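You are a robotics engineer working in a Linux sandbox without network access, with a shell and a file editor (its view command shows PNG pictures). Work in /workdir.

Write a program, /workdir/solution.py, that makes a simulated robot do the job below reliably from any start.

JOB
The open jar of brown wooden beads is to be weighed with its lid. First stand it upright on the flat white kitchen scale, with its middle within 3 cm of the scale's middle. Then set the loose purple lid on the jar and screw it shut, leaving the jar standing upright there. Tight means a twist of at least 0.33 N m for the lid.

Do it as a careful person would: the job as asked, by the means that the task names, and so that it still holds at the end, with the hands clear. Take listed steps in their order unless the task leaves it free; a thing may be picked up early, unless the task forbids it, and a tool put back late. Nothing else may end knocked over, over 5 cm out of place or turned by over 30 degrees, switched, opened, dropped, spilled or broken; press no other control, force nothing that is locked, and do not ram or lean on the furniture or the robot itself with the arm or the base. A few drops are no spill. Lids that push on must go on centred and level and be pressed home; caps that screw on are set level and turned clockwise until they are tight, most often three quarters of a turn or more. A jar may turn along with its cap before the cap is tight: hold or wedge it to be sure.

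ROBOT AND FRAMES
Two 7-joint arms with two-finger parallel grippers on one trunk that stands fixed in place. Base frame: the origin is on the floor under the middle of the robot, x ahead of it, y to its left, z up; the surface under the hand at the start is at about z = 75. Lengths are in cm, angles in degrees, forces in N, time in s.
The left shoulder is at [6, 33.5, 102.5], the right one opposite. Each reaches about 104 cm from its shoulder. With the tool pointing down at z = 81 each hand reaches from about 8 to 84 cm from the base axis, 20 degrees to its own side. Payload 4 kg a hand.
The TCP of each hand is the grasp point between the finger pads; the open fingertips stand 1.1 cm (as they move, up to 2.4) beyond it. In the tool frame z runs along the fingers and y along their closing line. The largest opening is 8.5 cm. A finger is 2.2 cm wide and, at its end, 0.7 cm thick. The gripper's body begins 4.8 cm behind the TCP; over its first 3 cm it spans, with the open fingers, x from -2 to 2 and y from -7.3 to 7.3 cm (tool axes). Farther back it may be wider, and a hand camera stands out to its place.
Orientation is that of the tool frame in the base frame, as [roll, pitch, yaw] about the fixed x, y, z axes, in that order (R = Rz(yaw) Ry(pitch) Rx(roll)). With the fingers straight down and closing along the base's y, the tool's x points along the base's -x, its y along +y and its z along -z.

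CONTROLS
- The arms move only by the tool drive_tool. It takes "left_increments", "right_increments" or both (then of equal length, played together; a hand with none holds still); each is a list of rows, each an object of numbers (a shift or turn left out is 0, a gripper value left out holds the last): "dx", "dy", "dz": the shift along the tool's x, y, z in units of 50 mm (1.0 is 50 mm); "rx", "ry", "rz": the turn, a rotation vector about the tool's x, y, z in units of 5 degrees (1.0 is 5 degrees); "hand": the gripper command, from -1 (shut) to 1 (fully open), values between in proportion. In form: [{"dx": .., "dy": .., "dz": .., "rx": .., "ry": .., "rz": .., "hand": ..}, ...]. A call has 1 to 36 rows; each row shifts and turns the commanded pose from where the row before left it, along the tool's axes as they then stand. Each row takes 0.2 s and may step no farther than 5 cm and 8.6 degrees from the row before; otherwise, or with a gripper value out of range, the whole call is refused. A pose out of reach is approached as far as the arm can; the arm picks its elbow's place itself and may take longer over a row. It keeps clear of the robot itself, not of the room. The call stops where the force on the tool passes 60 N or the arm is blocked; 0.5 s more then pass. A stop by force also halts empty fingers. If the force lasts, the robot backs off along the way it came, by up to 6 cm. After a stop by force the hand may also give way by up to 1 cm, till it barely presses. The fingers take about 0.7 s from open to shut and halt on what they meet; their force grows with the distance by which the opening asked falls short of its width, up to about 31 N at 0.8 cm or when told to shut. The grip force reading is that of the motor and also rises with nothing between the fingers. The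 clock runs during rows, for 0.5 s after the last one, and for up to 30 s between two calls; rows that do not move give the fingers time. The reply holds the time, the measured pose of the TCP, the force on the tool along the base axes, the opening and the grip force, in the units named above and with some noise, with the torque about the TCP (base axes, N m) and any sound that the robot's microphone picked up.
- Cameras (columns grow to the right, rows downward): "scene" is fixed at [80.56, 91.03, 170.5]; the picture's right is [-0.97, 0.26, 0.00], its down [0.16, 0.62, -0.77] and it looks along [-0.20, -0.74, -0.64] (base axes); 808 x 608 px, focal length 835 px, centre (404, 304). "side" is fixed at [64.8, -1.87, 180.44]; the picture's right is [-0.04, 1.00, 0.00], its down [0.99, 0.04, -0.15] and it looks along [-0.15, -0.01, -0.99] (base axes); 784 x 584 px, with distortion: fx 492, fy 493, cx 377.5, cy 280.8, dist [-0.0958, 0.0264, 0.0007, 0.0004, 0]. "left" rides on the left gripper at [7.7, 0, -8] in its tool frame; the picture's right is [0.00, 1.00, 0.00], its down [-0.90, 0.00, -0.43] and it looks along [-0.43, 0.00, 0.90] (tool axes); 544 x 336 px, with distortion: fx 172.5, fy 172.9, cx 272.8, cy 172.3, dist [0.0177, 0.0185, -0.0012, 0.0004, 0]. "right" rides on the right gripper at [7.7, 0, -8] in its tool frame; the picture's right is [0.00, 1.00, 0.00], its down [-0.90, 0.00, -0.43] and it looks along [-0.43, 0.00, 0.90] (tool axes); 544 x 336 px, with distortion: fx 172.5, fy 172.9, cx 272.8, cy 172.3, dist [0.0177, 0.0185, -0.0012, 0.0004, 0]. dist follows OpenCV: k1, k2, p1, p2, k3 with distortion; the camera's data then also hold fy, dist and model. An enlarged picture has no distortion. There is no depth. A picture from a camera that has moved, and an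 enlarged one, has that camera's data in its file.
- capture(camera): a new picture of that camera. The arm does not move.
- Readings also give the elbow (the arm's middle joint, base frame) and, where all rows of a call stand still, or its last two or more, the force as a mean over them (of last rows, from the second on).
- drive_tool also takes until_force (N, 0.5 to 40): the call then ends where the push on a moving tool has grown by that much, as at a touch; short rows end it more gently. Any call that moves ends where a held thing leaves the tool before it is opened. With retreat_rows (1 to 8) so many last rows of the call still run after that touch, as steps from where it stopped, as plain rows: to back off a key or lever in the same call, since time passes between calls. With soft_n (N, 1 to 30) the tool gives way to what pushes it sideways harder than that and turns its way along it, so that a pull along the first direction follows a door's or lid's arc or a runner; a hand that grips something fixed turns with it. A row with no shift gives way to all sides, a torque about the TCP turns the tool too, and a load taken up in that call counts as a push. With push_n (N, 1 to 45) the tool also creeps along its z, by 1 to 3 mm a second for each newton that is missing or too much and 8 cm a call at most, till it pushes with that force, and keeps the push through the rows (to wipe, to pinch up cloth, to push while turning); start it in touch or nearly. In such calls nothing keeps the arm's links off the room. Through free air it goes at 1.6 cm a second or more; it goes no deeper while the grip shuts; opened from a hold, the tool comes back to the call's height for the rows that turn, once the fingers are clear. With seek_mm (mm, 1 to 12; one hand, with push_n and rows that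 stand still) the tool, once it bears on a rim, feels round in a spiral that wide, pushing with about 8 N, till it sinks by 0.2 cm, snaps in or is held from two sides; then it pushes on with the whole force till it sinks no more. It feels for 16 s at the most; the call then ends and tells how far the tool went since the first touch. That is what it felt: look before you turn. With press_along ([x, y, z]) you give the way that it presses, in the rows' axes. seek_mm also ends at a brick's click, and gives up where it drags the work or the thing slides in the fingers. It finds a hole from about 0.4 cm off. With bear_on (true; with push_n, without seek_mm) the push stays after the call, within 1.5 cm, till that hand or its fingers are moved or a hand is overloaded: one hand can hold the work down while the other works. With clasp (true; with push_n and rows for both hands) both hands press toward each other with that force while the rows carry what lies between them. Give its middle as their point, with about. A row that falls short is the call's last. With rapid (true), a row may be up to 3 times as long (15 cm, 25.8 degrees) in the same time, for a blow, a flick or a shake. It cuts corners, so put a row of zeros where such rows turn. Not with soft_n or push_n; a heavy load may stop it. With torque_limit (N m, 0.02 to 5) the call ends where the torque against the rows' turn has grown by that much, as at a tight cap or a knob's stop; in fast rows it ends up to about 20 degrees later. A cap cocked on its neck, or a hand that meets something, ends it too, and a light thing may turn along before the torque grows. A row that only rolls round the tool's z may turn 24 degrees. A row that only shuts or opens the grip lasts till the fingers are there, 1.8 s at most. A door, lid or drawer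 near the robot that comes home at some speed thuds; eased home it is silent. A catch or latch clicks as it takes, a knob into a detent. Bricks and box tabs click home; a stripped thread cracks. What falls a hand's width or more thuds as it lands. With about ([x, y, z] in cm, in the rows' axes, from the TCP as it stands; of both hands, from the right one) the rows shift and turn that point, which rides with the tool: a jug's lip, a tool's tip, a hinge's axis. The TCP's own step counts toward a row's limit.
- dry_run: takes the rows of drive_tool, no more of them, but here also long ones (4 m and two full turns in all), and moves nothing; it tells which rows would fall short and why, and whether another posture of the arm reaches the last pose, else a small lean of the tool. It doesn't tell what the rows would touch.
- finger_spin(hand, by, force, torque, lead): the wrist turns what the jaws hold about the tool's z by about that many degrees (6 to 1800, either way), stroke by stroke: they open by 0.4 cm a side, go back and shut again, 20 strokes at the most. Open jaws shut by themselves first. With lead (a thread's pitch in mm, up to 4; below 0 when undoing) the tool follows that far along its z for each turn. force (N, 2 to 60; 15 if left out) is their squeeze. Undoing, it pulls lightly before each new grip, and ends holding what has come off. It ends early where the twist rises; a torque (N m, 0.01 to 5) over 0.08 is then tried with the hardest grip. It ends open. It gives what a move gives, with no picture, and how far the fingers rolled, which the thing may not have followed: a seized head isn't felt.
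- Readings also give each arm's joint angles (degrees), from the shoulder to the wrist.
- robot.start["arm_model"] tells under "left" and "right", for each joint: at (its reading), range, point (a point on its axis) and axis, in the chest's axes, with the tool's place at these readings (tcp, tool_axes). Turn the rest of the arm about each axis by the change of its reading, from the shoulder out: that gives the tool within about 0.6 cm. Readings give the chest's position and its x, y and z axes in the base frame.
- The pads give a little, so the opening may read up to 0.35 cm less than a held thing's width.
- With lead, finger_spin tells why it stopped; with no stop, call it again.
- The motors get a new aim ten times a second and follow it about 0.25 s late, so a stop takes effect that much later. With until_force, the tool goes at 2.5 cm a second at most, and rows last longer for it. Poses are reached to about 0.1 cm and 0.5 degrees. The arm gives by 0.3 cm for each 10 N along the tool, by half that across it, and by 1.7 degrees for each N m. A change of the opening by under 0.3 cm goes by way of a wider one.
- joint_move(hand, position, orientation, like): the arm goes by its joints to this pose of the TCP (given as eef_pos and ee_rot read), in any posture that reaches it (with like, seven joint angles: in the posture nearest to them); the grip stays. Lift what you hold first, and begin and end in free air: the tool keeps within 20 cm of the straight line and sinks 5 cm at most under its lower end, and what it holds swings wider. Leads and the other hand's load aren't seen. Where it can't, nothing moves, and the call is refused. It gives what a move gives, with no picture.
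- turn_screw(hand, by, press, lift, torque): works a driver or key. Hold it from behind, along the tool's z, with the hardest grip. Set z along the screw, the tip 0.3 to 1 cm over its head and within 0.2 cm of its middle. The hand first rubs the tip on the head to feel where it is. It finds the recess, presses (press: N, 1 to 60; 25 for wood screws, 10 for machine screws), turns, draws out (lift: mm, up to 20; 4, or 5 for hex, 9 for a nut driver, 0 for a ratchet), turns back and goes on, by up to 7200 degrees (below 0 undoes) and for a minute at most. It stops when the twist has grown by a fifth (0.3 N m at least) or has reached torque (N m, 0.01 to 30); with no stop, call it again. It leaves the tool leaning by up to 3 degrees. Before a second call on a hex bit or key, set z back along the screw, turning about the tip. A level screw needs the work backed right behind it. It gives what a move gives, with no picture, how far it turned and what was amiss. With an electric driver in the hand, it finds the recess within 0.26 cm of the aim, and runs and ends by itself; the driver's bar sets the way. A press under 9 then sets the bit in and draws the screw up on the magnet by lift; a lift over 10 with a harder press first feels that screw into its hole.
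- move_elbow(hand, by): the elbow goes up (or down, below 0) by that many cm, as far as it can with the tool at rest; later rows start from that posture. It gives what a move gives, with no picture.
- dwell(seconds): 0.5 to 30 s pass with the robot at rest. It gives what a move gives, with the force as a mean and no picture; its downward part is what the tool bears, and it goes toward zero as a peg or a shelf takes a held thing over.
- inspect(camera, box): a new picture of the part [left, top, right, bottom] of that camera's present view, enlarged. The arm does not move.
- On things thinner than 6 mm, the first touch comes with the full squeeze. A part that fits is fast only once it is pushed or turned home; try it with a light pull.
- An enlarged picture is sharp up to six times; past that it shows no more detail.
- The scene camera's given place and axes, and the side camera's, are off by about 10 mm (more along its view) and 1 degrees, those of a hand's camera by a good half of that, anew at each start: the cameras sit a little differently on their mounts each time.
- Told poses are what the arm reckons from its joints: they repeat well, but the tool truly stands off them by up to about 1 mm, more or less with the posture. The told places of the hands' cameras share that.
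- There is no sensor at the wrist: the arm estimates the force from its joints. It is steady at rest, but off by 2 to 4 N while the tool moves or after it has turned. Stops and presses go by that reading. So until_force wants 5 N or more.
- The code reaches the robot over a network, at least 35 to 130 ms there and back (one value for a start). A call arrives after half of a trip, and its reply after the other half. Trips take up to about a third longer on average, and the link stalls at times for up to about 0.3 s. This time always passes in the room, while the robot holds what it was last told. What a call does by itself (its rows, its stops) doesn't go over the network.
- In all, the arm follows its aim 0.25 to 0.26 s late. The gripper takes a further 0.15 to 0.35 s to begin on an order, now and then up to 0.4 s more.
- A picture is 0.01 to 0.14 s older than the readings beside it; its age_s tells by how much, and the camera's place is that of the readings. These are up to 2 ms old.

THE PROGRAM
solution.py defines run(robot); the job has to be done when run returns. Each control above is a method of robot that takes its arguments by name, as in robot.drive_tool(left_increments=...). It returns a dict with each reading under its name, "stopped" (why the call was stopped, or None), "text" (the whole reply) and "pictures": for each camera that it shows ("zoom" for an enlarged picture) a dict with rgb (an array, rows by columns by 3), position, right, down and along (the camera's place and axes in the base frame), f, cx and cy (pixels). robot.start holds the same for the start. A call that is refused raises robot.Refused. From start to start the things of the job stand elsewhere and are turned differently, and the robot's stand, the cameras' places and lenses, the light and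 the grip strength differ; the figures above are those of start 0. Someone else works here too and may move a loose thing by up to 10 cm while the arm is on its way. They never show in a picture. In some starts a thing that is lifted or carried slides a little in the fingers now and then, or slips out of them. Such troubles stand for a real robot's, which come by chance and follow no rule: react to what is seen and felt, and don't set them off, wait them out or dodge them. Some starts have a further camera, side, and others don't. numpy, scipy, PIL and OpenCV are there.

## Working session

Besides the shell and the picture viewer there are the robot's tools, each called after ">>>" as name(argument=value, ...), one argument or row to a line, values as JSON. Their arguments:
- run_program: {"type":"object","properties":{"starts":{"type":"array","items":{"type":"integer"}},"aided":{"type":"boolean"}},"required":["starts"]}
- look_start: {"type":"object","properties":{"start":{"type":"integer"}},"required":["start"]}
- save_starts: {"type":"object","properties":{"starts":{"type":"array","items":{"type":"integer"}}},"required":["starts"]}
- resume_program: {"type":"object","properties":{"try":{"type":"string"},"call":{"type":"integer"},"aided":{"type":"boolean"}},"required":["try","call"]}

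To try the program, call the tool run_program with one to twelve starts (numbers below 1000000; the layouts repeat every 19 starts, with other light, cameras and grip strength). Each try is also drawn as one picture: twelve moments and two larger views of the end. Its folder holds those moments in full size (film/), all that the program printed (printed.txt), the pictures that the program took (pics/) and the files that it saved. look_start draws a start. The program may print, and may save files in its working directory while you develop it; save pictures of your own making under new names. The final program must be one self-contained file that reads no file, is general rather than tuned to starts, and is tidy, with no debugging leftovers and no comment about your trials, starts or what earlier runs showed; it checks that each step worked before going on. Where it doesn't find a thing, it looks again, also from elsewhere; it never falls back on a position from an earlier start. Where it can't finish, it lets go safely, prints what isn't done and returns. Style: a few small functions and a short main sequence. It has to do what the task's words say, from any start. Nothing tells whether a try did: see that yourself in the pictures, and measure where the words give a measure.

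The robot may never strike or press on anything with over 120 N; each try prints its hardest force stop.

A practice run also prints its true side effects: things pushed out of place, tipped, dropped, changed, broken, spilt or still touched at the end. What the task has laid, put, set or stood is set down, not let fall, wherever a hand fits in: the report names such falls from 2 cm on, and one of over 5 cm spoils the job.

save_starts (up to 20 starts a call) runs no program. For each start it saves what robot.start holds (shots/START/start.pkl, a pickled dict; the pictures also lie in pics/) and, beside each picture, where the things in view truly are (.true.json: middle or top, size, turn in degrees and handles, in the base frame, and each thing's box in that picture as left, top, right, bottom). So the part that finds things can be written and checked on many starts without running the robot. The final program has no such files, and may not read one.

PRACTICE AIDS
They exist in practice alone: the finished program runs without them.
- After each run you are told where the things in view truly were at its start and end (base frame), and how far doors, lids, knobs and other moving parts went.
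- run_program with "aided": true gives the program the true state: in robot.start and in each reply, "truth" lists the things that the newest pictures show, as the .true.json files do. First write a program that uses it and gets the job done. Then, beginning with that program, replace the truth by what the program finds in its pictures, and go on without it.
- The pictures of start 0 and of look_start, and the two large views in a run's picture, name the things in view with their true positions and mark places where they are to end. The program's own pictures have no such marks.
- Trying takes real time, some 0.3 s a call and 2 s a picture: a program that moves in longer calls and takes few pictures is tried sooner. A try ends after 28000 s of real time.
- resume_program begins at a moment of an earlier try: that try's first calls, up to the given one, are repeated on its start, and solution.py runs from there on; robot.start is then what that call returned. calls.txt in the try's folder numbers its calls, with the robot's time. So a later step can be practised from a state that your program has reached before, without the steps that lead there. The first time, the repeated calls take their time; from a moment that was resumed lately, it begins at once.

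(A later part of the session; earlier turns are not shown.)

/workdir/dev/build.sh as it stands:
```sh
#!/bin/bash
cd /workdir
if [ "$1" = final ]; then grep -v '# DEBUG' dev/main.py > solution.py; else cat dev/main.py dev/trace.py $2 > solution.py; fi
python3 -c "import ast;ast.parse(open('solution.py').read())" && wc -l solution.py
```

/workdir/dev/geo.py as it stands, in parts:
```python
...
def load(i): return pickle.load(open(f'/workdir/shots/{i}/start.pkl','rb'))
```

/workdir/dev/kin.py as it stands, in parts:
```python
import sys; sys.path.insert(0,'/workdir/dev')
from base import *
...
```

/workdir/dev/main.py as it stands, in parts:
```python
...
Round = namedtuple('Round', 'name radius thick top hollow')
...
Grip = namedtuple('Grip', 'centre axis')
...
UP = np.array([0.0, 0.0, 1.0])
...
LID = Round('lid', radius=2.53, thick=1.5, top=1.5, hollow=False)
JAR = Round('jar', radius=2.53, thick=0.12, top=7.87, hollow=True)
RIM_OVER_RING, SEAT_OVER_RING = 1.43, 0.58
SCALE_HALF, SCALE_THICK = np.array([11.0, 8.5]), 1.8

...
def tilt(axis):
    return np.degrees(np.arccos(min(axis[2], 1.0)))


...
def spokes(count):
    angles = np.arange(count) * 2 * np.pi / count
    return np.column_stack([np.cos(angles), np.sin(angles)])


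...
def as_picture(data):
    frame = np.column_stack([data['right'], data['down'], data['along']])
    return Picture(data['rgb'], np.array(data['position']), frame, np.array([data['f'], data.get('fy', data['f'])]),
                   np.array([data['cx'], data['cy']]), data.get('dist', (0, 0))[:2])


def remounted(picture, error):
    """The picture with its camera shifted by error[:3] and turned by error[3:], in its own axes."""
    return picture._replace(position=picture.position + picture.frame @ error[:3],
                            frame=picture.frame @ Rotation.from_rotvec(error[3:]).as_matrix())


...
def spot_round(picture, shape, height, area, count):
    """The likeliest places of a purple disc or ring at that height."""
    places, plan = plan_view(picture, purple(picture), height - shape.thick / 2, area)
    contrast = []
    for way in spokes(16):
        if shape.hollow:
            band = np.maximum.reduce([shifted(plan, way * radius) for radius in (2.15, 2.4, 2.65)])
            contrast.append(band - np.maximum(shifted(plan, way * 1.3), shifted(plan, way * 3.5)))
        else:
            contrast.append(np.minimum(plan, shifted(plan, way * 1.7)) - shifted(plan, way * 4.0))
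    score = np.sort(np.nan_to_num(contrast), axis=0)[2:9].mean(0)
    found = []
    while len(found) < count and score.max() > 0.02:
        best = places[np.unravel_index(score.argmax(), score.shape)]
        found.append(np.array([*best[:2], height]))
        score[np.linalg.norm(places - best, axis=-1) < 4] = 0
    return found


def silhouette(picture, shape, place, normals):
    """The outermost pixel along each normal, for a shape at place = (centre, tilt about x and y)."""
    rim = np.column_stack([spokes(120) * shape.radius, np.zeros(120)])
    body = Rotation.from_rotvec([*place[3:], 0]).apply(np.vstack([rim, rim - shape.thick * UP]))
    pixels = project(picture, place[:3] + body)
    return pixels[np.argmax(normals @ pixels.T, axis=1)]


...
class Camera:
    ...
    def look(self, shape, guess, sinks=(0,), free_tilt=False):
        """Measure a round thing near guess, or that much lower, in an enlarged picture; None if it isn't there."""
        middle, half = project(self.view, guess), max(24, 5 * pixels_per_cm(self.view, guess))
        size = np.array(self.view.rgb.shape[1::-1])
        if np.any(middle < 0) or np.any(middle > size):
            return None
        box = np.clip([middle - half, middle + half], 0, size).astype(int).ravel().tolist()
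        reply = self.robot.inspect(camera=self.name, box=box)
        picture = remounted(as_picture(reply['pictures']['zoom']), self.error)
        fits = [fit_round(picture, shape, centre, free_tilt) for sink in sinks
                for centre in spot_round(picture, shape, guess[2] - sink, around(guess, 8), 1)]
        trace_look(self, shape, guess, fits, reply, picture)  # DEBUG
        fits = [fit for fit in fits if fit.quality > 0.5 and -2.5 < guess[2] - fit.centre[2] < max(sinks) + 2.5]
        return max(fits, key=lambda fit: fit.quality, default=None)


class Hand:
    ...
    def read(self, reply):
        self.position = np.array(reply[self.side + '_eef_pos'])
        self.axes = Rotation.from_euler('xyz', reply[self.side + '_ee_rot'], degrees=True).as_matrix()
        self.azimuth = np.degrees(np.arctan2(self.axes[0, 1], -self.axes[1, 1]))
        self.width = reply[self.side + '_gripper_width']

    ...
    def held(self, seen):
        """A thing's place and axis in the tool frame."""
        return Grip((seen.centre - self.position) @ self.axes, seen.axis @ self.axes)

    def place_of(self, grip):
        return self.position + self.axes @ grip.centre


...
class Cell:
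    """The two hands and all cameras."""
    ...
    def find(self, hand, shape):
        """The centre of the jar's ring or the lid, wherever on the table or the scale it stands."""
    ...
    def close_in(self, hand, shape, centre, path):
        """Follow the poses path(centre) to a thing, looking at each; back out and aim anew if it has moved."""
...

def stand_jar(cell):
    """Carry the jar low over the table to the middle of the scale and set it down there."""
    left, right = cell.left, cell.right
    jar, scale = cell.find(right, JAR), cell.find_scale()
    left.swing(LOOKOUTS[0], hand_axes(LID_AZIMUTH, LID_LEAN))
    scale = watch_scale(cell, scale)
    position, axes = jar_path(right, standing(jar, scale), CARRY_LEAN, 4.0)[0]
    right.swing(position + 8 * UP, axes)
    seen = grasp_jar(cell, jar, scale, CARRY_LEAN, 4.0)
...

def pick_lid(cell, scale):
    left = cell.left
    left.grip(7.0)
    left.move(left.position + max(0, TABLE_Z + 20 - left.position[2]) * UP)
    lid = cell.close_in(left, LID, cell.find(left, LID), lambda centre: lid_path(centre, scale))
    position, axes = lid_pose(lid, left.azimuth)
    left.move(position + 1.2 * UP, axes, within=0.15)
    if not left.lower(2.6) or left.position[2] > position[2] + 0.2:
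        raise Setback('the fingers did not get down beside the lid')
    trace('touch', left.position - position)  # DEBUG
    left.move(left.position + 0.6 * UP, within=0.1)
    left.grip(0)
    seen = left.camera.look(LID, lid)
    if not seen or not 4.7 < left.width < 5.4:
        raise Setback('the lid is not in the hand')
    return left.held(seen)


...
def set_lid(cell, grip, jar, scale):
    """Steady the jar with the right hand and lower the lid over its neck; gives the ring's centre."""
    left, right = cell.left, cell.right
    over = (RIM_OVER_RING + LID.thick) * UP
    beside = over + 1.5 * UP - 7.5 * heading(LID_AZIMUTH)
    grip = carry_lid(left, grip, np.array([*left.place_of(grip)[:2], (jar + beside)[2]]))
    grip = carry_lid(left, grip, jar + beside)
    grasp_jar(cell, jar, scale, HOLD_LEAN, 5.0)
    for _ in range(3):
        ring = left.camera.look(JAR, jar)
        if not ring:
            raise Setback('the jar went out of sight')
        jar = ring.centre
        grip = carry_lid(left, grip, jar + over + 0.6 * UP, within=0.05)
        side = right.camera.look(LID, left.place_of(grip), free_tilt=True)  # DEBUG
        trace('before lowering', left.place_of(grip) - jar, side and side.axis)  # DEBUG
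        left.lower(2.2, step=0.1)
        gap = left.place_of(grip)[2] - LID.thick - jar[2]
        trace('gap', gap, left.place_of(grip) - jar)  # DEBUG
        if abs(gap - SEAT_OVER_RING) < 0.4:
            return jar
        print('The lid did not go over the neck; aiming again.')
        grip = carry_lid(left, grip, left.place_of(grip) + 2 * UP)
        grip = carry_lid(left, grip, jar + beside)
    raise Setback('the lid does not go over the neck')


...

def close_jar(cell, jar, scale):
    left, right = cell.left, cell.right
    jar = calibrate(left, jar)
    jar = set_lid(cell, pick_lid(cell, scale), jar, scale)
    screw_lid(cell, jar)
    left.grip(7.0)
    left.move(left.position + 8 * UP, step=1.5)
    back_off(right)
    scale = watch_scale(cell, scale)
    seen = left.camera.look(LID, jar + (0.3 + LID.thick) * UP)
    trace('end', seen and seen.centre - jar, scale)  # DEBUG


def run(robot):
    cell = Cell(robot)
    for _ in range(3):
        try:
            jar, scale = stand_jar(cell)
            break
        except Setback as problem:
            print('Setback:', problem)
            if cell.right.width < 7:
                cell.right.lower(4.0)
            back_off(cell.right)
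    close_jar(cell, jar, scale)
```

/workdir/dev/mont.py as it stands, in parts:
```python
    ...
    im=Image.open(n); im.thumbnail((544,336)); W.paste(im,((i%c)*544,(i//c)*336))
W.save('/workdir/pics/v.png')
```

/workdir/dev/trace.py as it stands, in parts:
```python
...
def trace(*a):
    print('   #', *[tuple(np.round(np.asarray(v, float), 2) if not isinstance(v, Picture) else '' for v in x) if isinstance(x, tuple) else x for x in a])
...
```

View /workdir/runs/009_start1/film.png

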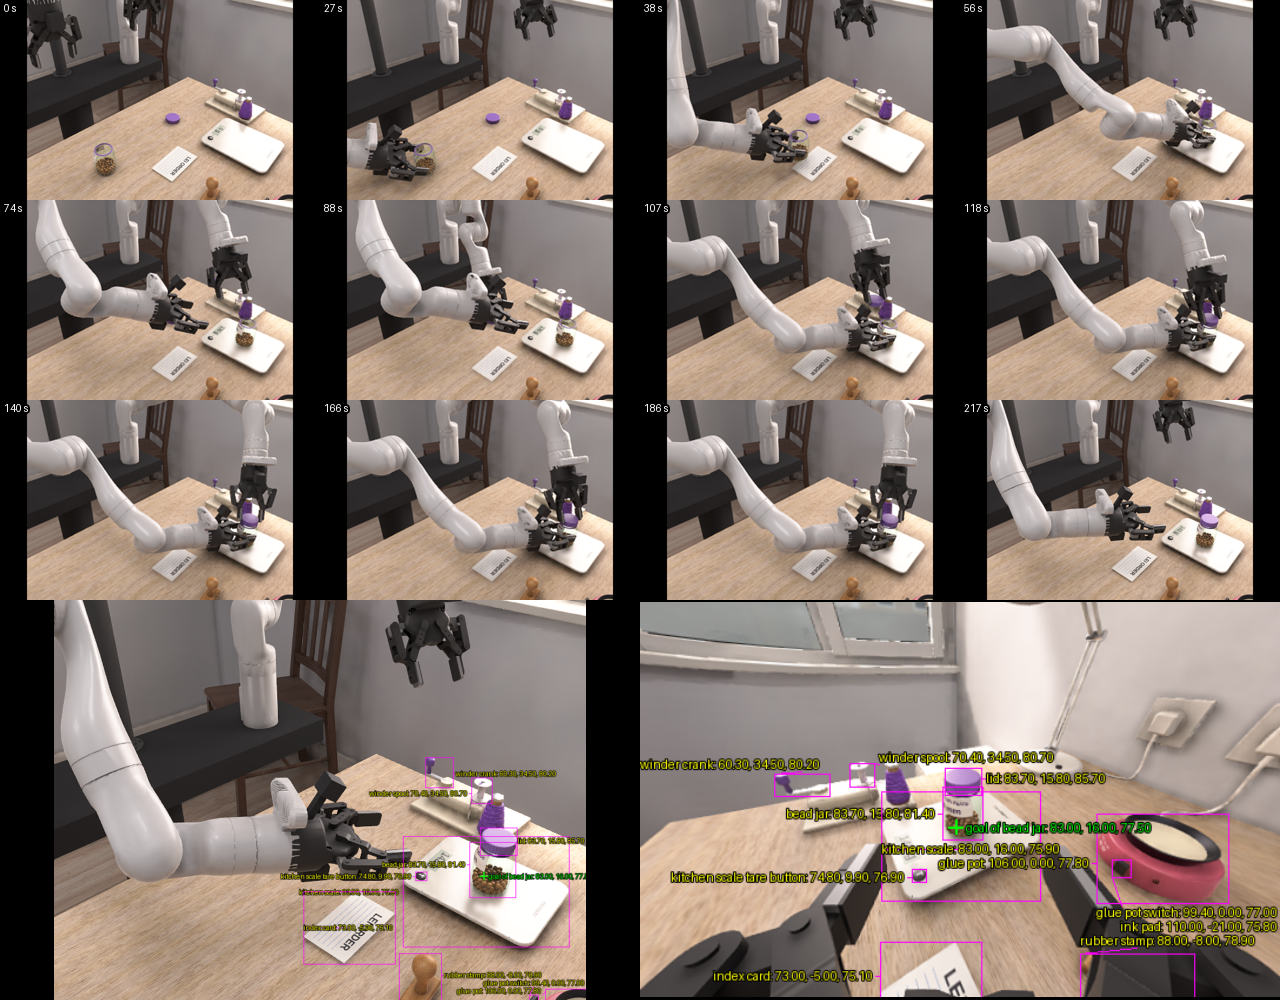

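```bash
cd /workdir; ls runs/009_start1 | head -5; grep -v '^      t' runs/009_start1/printed.txt | cut -c1-220
```

```text
calls.txt
film
film.png
look_001.pkl
look_002.pkl
    look1 right jar guess [ 59.5  -21.25  83.77] -> [ 59.94 -21.09  83.49] q1.00 tilt 0.0 TRUE [ 60.5  -21.2   82.87] tilt 0
   # scale (array([82.5 , 16.25, 76.8 ]), np.float64(3.0), np.float64(0.95))
   # scale near (array([82.75, 15.25, 76.8 ]), np.float64(3.0), np.float64(0.93))
    look2 right jar guess [ 59.94 -21.09  83.49] -> [ 60.57 -21.65  83.59] q0.84 tilt 0.0 TRUE [ 60.5  -21.2   82.87] tilt 0
    look3 right jar guess [ 60.57 -21.65  83.59] -> [ 60.62 -21.61  83.59] q0.84 tilt 0.0 TRUE [ 60.5  -21.2   82.87] tilt 0
    look4 right jar guess [ 60.62 -21.61  83.59] -> [ 60.55 -21.63  83.57] q0.86 tilt 0.0 TRUE [ 60.5  -21.2   82.87] tilt 0
    look5 right jar guess [ 60.55 -21.63  83.57] -> [ 60.79 -21.68  83.6 ] q0.84 tilt 0.4 TRUE [ 60.7  -21.3   82.87] tilt 0
    look6 right jar guess [ 60.79 -21.68  86.4 ] -> [ 60.78 -21.76  86.42] q0.84 tilt 0.1 | [ 60.78 -21.76  86.42] q0.87 tilt 0.2 | [ 61.87 -20.6   85.58] q0.39 tilt 18.5 TRUE [ 60.7  -21.3   85.67] tilt 1
   # scale near (array([82.75, 15.25, 76.8 ]), np.float64(3.0), np.float64(0.93))
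    look7 right jar guess [ 62.95 -18.54  86.42] -> [ 62.98 -18.48  86.43] q0.84 tilt 0.4 | [ 62.77 -19.07  85.84] q0.81 tilt 67.8 | [ 63.56 -17.02  85.53] q0.47 tilt 15.7 TRUE [ 62.9  -18.1   85.67] tilt 1
    look8 right jar guess [ 65.13 -15.33  86.42] -> [ 65.05 -15.3   86.36] q0.83 tilt 0.3 | [ 65.05 -15.3   86.36] q0.84 tilt 0.2 | [ 64.8  -14.39  84.29] q0.42 tilt 26.6 TRUE [ 65.   -14.9   85.57] tilt 1
    look9 right jar guess [ 67.3  -12.11  86.41] -> [ 67.37 -12.13  86.43] q0.84 tilt 0.1 | [ 67.37 -12.13  86.43] q0.84 tilt 0.1 | [ 69.28 -10.75  84.88] q0.48 tilt 19.2 TRUE [ 67.3  -11.7   85.67] tilt 0
    look10 right jar guess [69.47 -8.9  86.41] -> [69.38 -8.85 86.36] q0.83 tilt 0.1 | [69.3  -8.7  85.61] q0.58 tilt 14.9 | [71.02 -7.46 84.97] q0.39 tilt 14.9 TRUE [69.3  -8.4  85.57] tilt 0
    look11 right jar guess [71.64 -5.68 86.41] -> [71.63 -5.69 86.4 ] q0.82 tilt 0.4 | [71.64 -5.69 86.4 ] q0.86 tilt 0.6 | [72.04 -4.09 85.37] q0.50 tilt 16.7 TRUE [71.6  -5.3  85.67] tilt 0
    look12 right jar guess [73.82 -2.47 86.41] -> [73.91 -2.47 86.39] q0.79 tilt 2.9 | [73.92 -2.46 86.45] q0.86 tilt 0.4 | [75.83 -1.25 84.69] q0.41 tilt 18.0 TRUE [73.8  -2.1  85.67] tilt 0
    look13 right jar guess [75.99  0.75 86.4 ] -> [75.94  0.76 86.29] q0.81 tilt 4.0 | [75.94  0.76 86.29] q0.76 tilt 3.9 | [77.1   1.94 85.48] q0.44 tilt 17.7 TRUE [75.9   1.1  85.57] tilt 1
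   # scale near (array([82.75, 15.25, 76.8 ]), np.float64(3.0), np.float64(0.94))
    look14 left jar guess [75.94  0.76 86.29] -> [75.11  0.83 86.2 ] q0.88 tilt 0.0 TRUE [75.9   1.1  85.57] tilt 1
    look15 right jar guess [77.47  3.64 86.31] -> [77.4   3.57 86.4 ] q0.80 tilt 1.3 | [77.41  3.58 86.38] q0.74 tilt 1.0 | [78.23  4.97 85.64] q0.44 tilt 14.2 TRUE [77.2   4.2  85.57] tilt 3
    look16 right jar guess [78.99  6.53 86.33] -> [79.09  6.57 86.26] q0.78 tilt 0.9 | [79.76  7.94 85.63] q0.40 tilt 13.2 | [80.67  7.84 85.01] q0.40 tilt 16.7 TRUE [78.9   7.2  85.47] tilt 3
    look17 right jar guess [80.52  9.41 86.36] -> [80.54  9.39 86.4 ] q0.83 tilt 3.1 | [80.55  9.39 86.32] q0.76 tilt 0.8 | [82.39 10.59 84.67] q0.48 tilt 22.0 TRUE [80.3   9.9  85.57] tilt 3
    look18 right jar guess [82.05 12.3  86.38] -> [81.98 12.29 86.38] q0.76 tilt 3.2 | [82.85 13.28 85.77] q0.42 tilt 14.6 | [83.56 13.55 85.2 ] q0.37 tilt 15.5 TRUE [81.9  12.7  85.67] tilt 1
    look19 right jar guess [83.58 15.18 86.4 ] -> [83.64 15.15 86.27] q0.78 tilt 0.2 | [83.64 15.15 86.28] q0.74 tilt 0.3 | [84.08 16.16 85.72] q0.50 tilt 7.4 TRUE [83.5  15.7  85.47] tilt 3
   # scale near (array([82.75, 15.25, 76.8 ]), np.float64(0.0), np.float64(0.7))
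    look20 left jar guess [83.64 15.15 86.27] -> [83.1  14.87 85.66] q0.94 tilt 0.0 TRUE [83.5  15.7  85.57] tilt 3
    look21 left jar guess [83.71 15.23 85.41] -> [83.   15.25 84.79] q0.98 tilt 0.0 TRUE [83.5  15.9  84.67] tilt 0
   # scale near (array([82.75, 15.25, 76.8 ]), np.float64(3.0), np.float64(0.93))
The jar stands 0.2 cm from the middle of the scale.
    look22 left jar guess [83.   15.25 84.79] -> [83.   15.41 84.73] q1.00 tilt 0.0 TRUE [83.5  15.9  84.67] tilt 0
    look23 left jar guess [83.   15.25 84.79] -> [82.97 15.52 84.52] q0.99 tilt 0.0 TRUE [83.5  15.9  84.67] tilt 0
    look24 left jar guess [83.   15.25 84.79] -> [82.95 15.85 84.63] q1.00 tilt 0.0 TRUE [83.5  15.9  84.67] tilt 0
    look25 left jar guess [83.   15.25 84.79] -> [82.94 15.69 84.63] q1.00 tilt 0.0 TRUE [83.5  15.9  84.67] tilt 0
    look26 left jar guess [83.   15.25 84.79] -> [83.01 15.5  84.64] q1.00 tilt 0.0 TRUE [83.5  15.9  84.67] tilt 0
    look27 left jar guess [83.   15.25 84.79] -> [82.97 15.45 84.66] q0.99 tilt 0.0 TRUE [83.5  15.9  84.67] tilt 0
   # calibration [-0.3  -0.35  0.2 ] [-0.27 -0.3  -0.27] [83.41 15.73 84.5 ] [-0.01 -0.01  0.06  0.01  0.02 -0.02 -0.   -0.01 -0.01 -0.01  0.01 -0.01  0.02 -0.   -0.   -0.01 -0.02 -0.01]
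    look28 left lid guess [103.25  -3.    77.4 ] -> [104.8   -4.17  74.51] q0.23 tilt 0.0 TRUE [58.  10.  76.5] tilt 0
    look29 left lid guess [106.    3.5  77.4] -> [107.21   3.08  76.04] q0.18 tilt 0.0 TRUE [58.  10.  76.5] tilt 0
    look30 right lid guess [76.5  31.25 77.4 ] -> [76.44 33.29 76.  ] q0.56 tilt 0.0 TRUE [58.  10.  76.5] tilt 0
    look31 right lid guess [57.5 11.  77.4] -> [58.1  9.8 77.3] q0.41 tilt 0.0 TRUE [58.  10.  76.5] tilt 0
    look32 right lid guess [76.75 38.   77.4 ] -> [77.24 46.17 72.56] q0.48 tilt 0.0 TRUE [58.  10.  76.5] tilt 0
    look33 side lid guess [58.5   9.25 77.4 ] -> [58.51  9.26 76.58] q0.88 tilt 0.0 TRUE [58.  10.  76.5] tilt 0
    look34 left lid guess [58.51  9.26 76.58] -> [57.97  9.81 76.39] q1.00 tilt 0.0 TRUE [58.  10.  76.5] tilt 0
    look35 left lid guess [57.97  9.81 76.39] -> [57.97  9.83 76.34] q1.00 tilt 0.0 TRUE [58.  10.  76.5] tilt 0
    look36 left lid guess [57.97  9.83 76.34] -> [57.95  9.81 76.29] q1.00 tilt 0.0 TRUE [58.  10.  76.5] tilt 0
   # touch [ 0.09  0.07 -0.42]
    look37 left lid guess [57.95  9.81 76.29] -> [57.91  9.7  76.29] q0.99 tilt 0.0 TRUE [58.   9.8 76.5] tilt 0
    look38 left lid guess [57.82  9.7  88.92] -> [57.83  9.72 88.9 ] q0.98 tilt 0.0 TRUE [57.9  9.9 89.1] tilt 1
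    look39 left lid guess [76.45 18.48 88.77] -> [76.45 18.47 88.76] q1.00 tilt 0.0 TRUE [76.5 18.6 89. ] tilt 0
    look40 right jar guess [83.41 15.73 84.5 ] -> [83.52 15.38 85.38] q0.89 tilt 0.0 TRUE [83.5  15.9  84.67] tilt 0
    look41 right jar guess [83.52 15.38 85.38] -> [83.51 15.35 85.35] q0.91 tilt 0.0 TRUE [83.5  15.9  84.67] tilt 0
    look42 right jar guess [83.51 15.35 85.35] -> [83.5  15.37 85.33] q0.86 tilt 0.0 TRUE [83.5  15.9  84.67] tilt 0
    look43 right jar guess [83.5  15.37 85.33] -> [83.7  15.31 85.32] q0.87 tilt 1.0 TRUE [83.7  15.9  84.67] tilt 0
    look44 left jar guess [83.41 15.73 84.5 ] -> [83.61 15.68 84.54] q0.99 tilt 0.0 TRUE [83.7  15.9  84.67] tilt 0
    look45 left lid guess [83.64 15.66 88.07] -> [83.64 15.71 88.08] q1.00 tilt 0.0 TRUE [83.7 15.9 88.3] tilt 0
    look46 right lid guess [83.64 15.71 88.08] ->  TRUE [83.7 15.9 88.3] tilt 0
   # before lowering [0.03 0.03 3.54] None
   # gap 0.4651532085426311 [0.02 0.06 1.97]
   # turned 8 twist 0.06 -0.07 -0.03 [-0.4, 1.1, -1.2]
   # turned 16 twist 0.12 -0.26 0.03 [0.1, 0.8, -0.9]
   # turned 24 twist 0.06 -0.46 0.04 [0.2, 0.7, -0.1]
   # turned 32 twist 0.12 -0.32 -0.04 [-0.5, 0.6, -0.5]
   # turned 40 twist 0.12 -0.22 -0.04 [0.8, 0.5, -1.4]
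   # turned 46 twist 0.13 -0.37 -0.03 [1.4, -0.1, -0.3]
   # turned 54 twist 0.00 -0.18 0.07 [0.4, 0.2, -1.7]
   # turned 62 twist 0.06 -0.21 -0.08 [0.2, 0.4, -1.0]
   # turned 70 twist 0.06 -0.3 -0.21 [0.4, 0.3, -1.1]
   # turned 78 twist 0.07 -0.33 -0.05 [1.0, -0.7, -0.8]
   # turned 86 twist 0.12 -0.21 -0.16 [1.3, -0.6, 0.2]
   # turned 93 twist 0.13 -0.23 -0.09 [2.0, -1.5, -0.3]
   # turned 101 twist 0.00 -0.37 0.0 [0.0, 1.3, -1.9]
   # turned 109 twist 0.06 -0.25 0.07 [0.6, 1.2, -1.4]
   # turned 117 twist 0.07 -0.21 -0.1 [0.8, 1.3, -0.5]
   # turned 125 twist 0.07 -0.34 -0.05 [1.0, 0.6, -0.1]
   # turned 133 twist 0.13 -0.29 -0.15 [1.4, 0.1, 0.2]
   # turned 139 twist 0.13 -0.28 -0.09 [2.0, -0.3, 0.2]
   # turned 147 twist 0.12 -0.45 -0.25 [-0.7, 0.4, -1.2]
   # turned 155 twist 0.12 -0.26 -0.15 [-0.5, -0.7, -0.6]
   # turned 163 twist 0.12 -0.28 -0.21 [-0.6, -1.0, -0.3]
   # turned 171 twist 0.12 -0.27 -0.1 [1.0, -1.0, -0.2]
   # turned 179 twist 0.18 -0.28 -0.15 [0.9, -1.4, -0.4]
   # turned 185 twist 0.18 -0.16 -0.15 [1.2, -1.4, 0.1]
   # turned 193 twist 0.06 -0.29 -0.02 [0.2, 0.1, -0.7]
   # turned 201 twist 0.06 -0.19 -0.07 [-0.5, -0.1, -0.2]
   # turned 209 twist 0.06 -0.2 -0.22 [-0.3, 0.3, -0.3]
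   # turned 217 twist 0.06 -0.25 -0.07 [0.9, -0.4, 0.5]
   # turned 225 twist 0.13 -0.33 -0.01 [2.4, -0.2, 2.2]
   # turned 231 twist 0.07 -0.34 -0.15 [1.5, -1.1, 1.6]
   # turned 239 twist 0.00 -0.36 0.08 [1.1, 0.6, 1.0]
   # turned 247 twist 0.12 -0.31 -0.04 [1.1, 0.6, 1.9]
   # turned 255 twist 0.36 -0.04 -0.3 [0.4, 0.0, 2.2]
   # turned 258 twist 0.42 0.11 -0.42 [0.1, 0.4, 2.3]
   # turned 260 twist 0.48 0.14 -0.47 [-0.2, -0.1, 2.0]
   # turned 263 twist 0.48 0.11 -0.67 [-1.8, -0.3, 2.8]
   # turned 265 twist 0.60 0.13 -0.63 [-0.5, -0.1, 2.0]
The lid is tight after 265 degrees, at 0.60 N m.
   # scale near (array([83.  , 15.75, 76.8 ]), np.float64(3.0), np.float64(0.92))
    look47 left lid guess [83.61 15.68 86.34] -> [83.73 15.43 87.57] q0.32 tilt 0.0 TRUE [83.7 15.8 86.5] tilt 0
   # end None (array([83.  , 15.75, 76.8 ]), np.float64(3.0), np.float64(0.92))
```

```bash
cd /workdir; cat > dev/looks.py <<'E'
"""python3 dev/looks.py runs/XXX 5 12 13 ... -> pics/v.png with the fitted outlines"""
import sys,pickle; sys.path.insert(0,'/workdir/dev')
from main import *
from PIL import Image
d=sys.argv[1]; ns=[int(a) for a in sys.argv[2:]]
c=3; W=Image.new('RGB',(544*c,336*((len(ns)+c-1)//c)))
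for i,n in enumerate(ns):
    L=pickle.load(open(f'{d}/look_{n:03d}.pkl','rb')); pic=remounted(as_picture(L['pic']),L['error']); sh=Round(*L['shape'])
    im=np.ascontiguousarray(pic.rgb.copy())
    if L['fits']:
        ce,ax,q=max(L['fits'],key=lambda f:f[2])
        rv=np.cross(UP,ax); rv=rv/max(1e-9,np.linalg.norm(rv))*np.arccos(min(1,ax[2]))
        for p in silhouette(pic,sh,np.r_[ce,rv[:2]],spokes(30)): cv2.circle(im,(int(round(p[0])),int(round(p[1]))),1,(0,255,0),-1)
    cv2.putText(im,'%d %s'%(n,L['camera']),(5,20),0,.6,(255,0,0),2)
    im=Image.fromarray(im); im.thumbnail((544,336)); W.paste(im,((i%c)*544,(i//c)*336))
W.save('/workdir/pics/v.png')
E
python3 dev/looks.py runs/009_start1 2 5 13 17 20 30 31 33 43 44 46 47
```

```text
(no output)
```

View /workdir/pics/v.png

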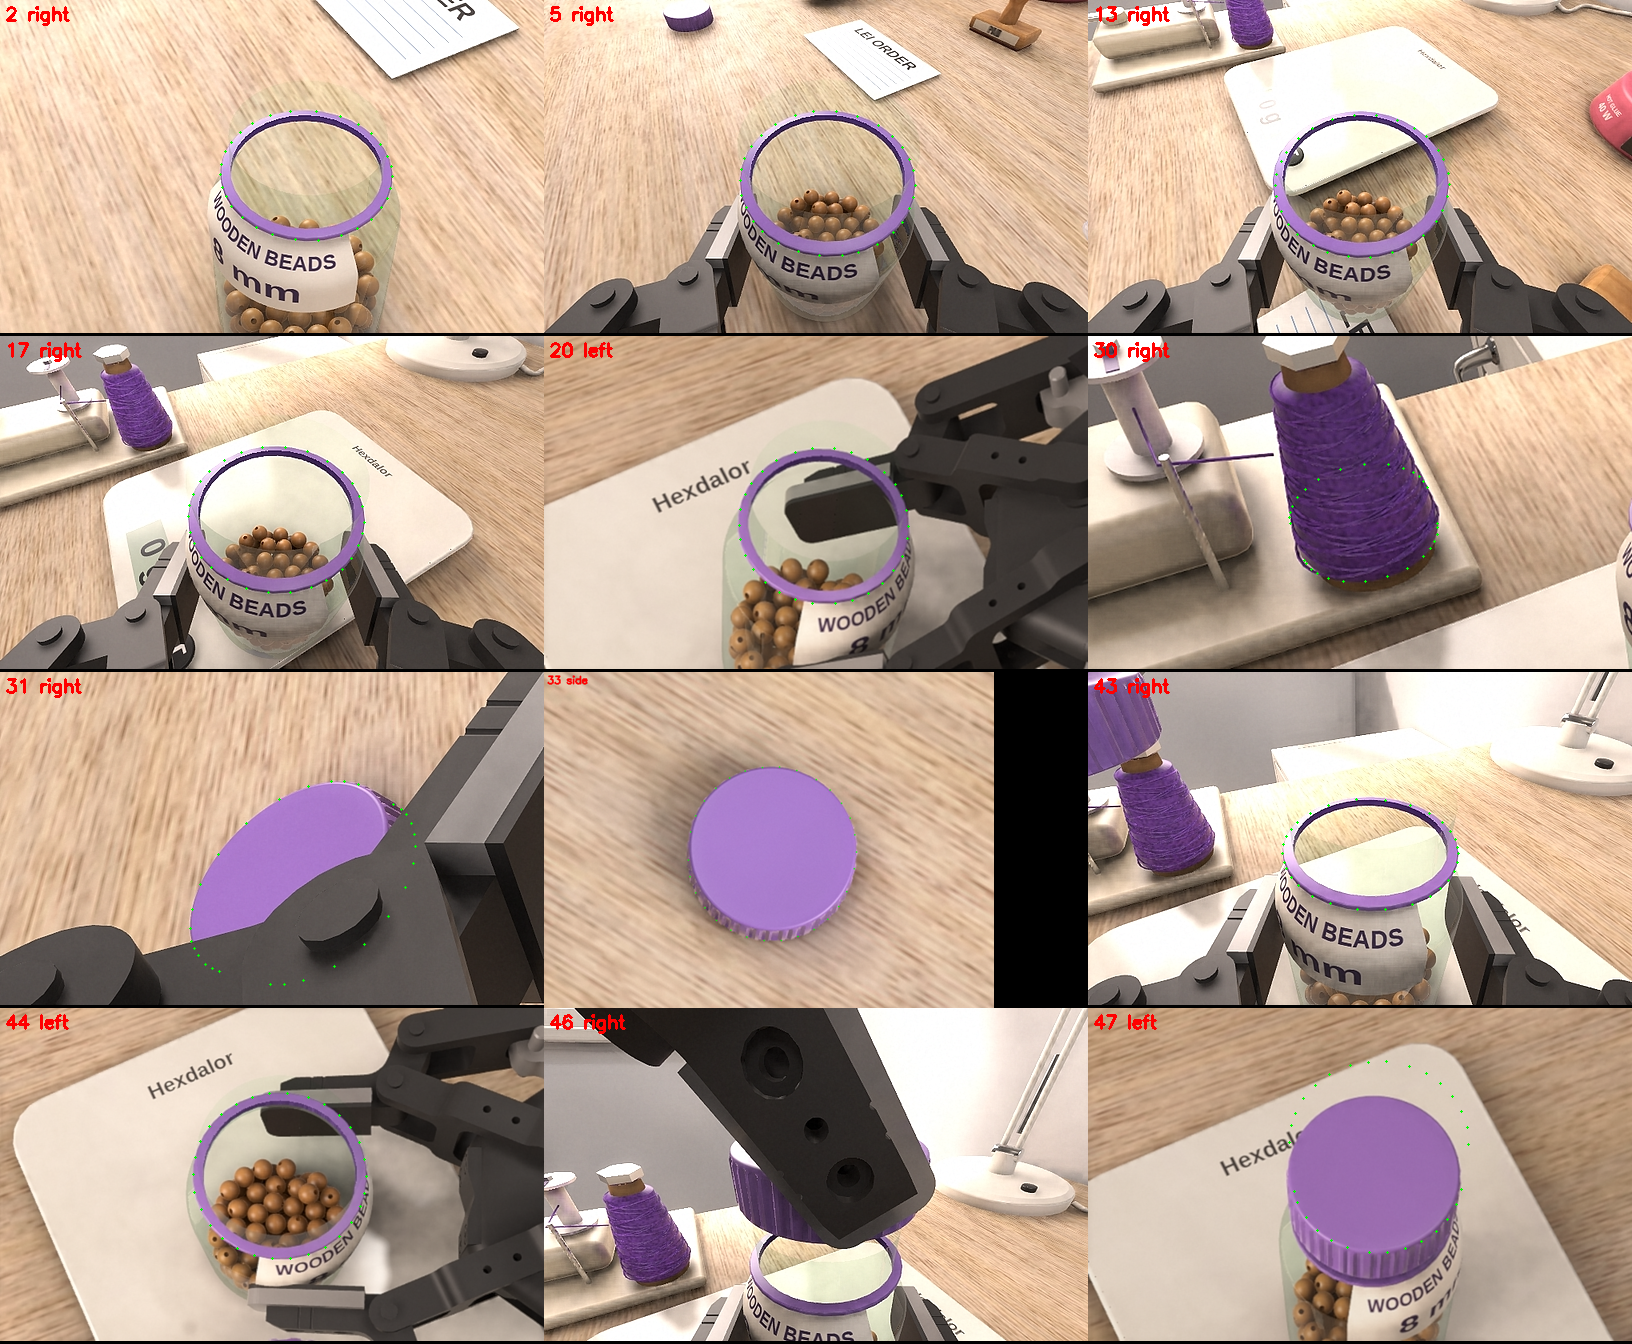

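```bash
cd /workdir; python3 - <<'E'
import re
s=open('dev/main.py').read()
s=s.replace("""    score = np.sort(np.nan_to_num(contrast), axis=0)[2:9].mean(0)
""","""    score = np.sort(np.nan_to_num(contrast), axis=0)[2:9].mean(0)
    score = cv2.GaussianBlur(score, (0, 0), 0.5 if shape.hollow else 2.0)
""")
s=s.replace("""JAR = Round('jar', radius=2.53, thick=0.12, top=7.87, hollow=True)
""","""JAR = Round('jar', radius=2.53, thick=0.12, top=7.87, hollow=True)
SHUT_JAR = Round('shut jar', radius=2.53, thick=1.9, top=9.65, hollow=False)
""")
s=s.replace("""        fits = [fit for fit in fits if fit.quality > 0.5 and -2.5 < guess[2] - fit.centre[2] < max(sinks) + 2.5]
        return max(fits, key=lambda fit: fit.quality, default=None)
""","""        fits = [fit for fit in fits if fit.quality > 0.5 and tilt(fit.axis) < 35
                and -2.5 < guess[2] - fit.centre[2] < max(sinks) + 2.5]
        return max(fits, key=lambda fit: fit.quality - tilt(fit.axis) / 100, default=None)
""")
s=s.replace("""        \"\"\"A thing's place and axis in the tool frame.\"\"\"
        return Grip((seen.centre - self.position) @ self.axes, seen.axis @ self.axes)
""","""        \"\"\"A thing's place and axis in the tool frame; a tilt within the noise of the fit counts as none.\"\"\"
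        return Grip((seen.centre - self.position) @ self.axes, (seen.axis if tilt(seen.axis) > 6 else UP) @ self.axes)
""")
s=s.replace("""def stand_jar(cell):""","""def stand_jar(cell, jar=None):""")
s=s.replace("""def pick_lid(cell, scale):""","""def pick_lid(cell, lid, scale):""")
s=s.replace("cell.close_in(left, LID, cell.find(left, LID), lambda","cell.close_in(left, LID, lid, lambda")
s=s.replace("def close_jar(cell, jar, scale):","def close_jar(cell, jar, lid, scale):").replace("pick_lid(cell, scale), jar","pick_lid(cell, lid, scale), jar").replace("    close_jar(cell, jar, scale)","    close_jar(cell, jar, lid, scale)")
s=s.replace("""    cell = Cell(robot)
""","""    cell = Cell(robot)
    lid = cell.find(cell.left, LID)
""")
s=s.replace("left.camera.look(LID, jar + (0.3 + LID.thick) * UP)","left.camera.look(SHUT_JAR, jar + (SHUT_JAR.top - JAR.top) * UP)")
s=s.replace("""        side = right.camera.look(LID, left.place_of(grip), free_tilt=True)  # DEBUG
        trace('before lowering', left.place_of(grip) - jar, side and side.axis)  # DEBUG
""","""        trace('before lowering', left.place_of(grip) - jar)  # DEBUG
""")
open('dev/main.py','w').write(s)
E
dev/build.sh debug
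```

```text
623 solution.py
```

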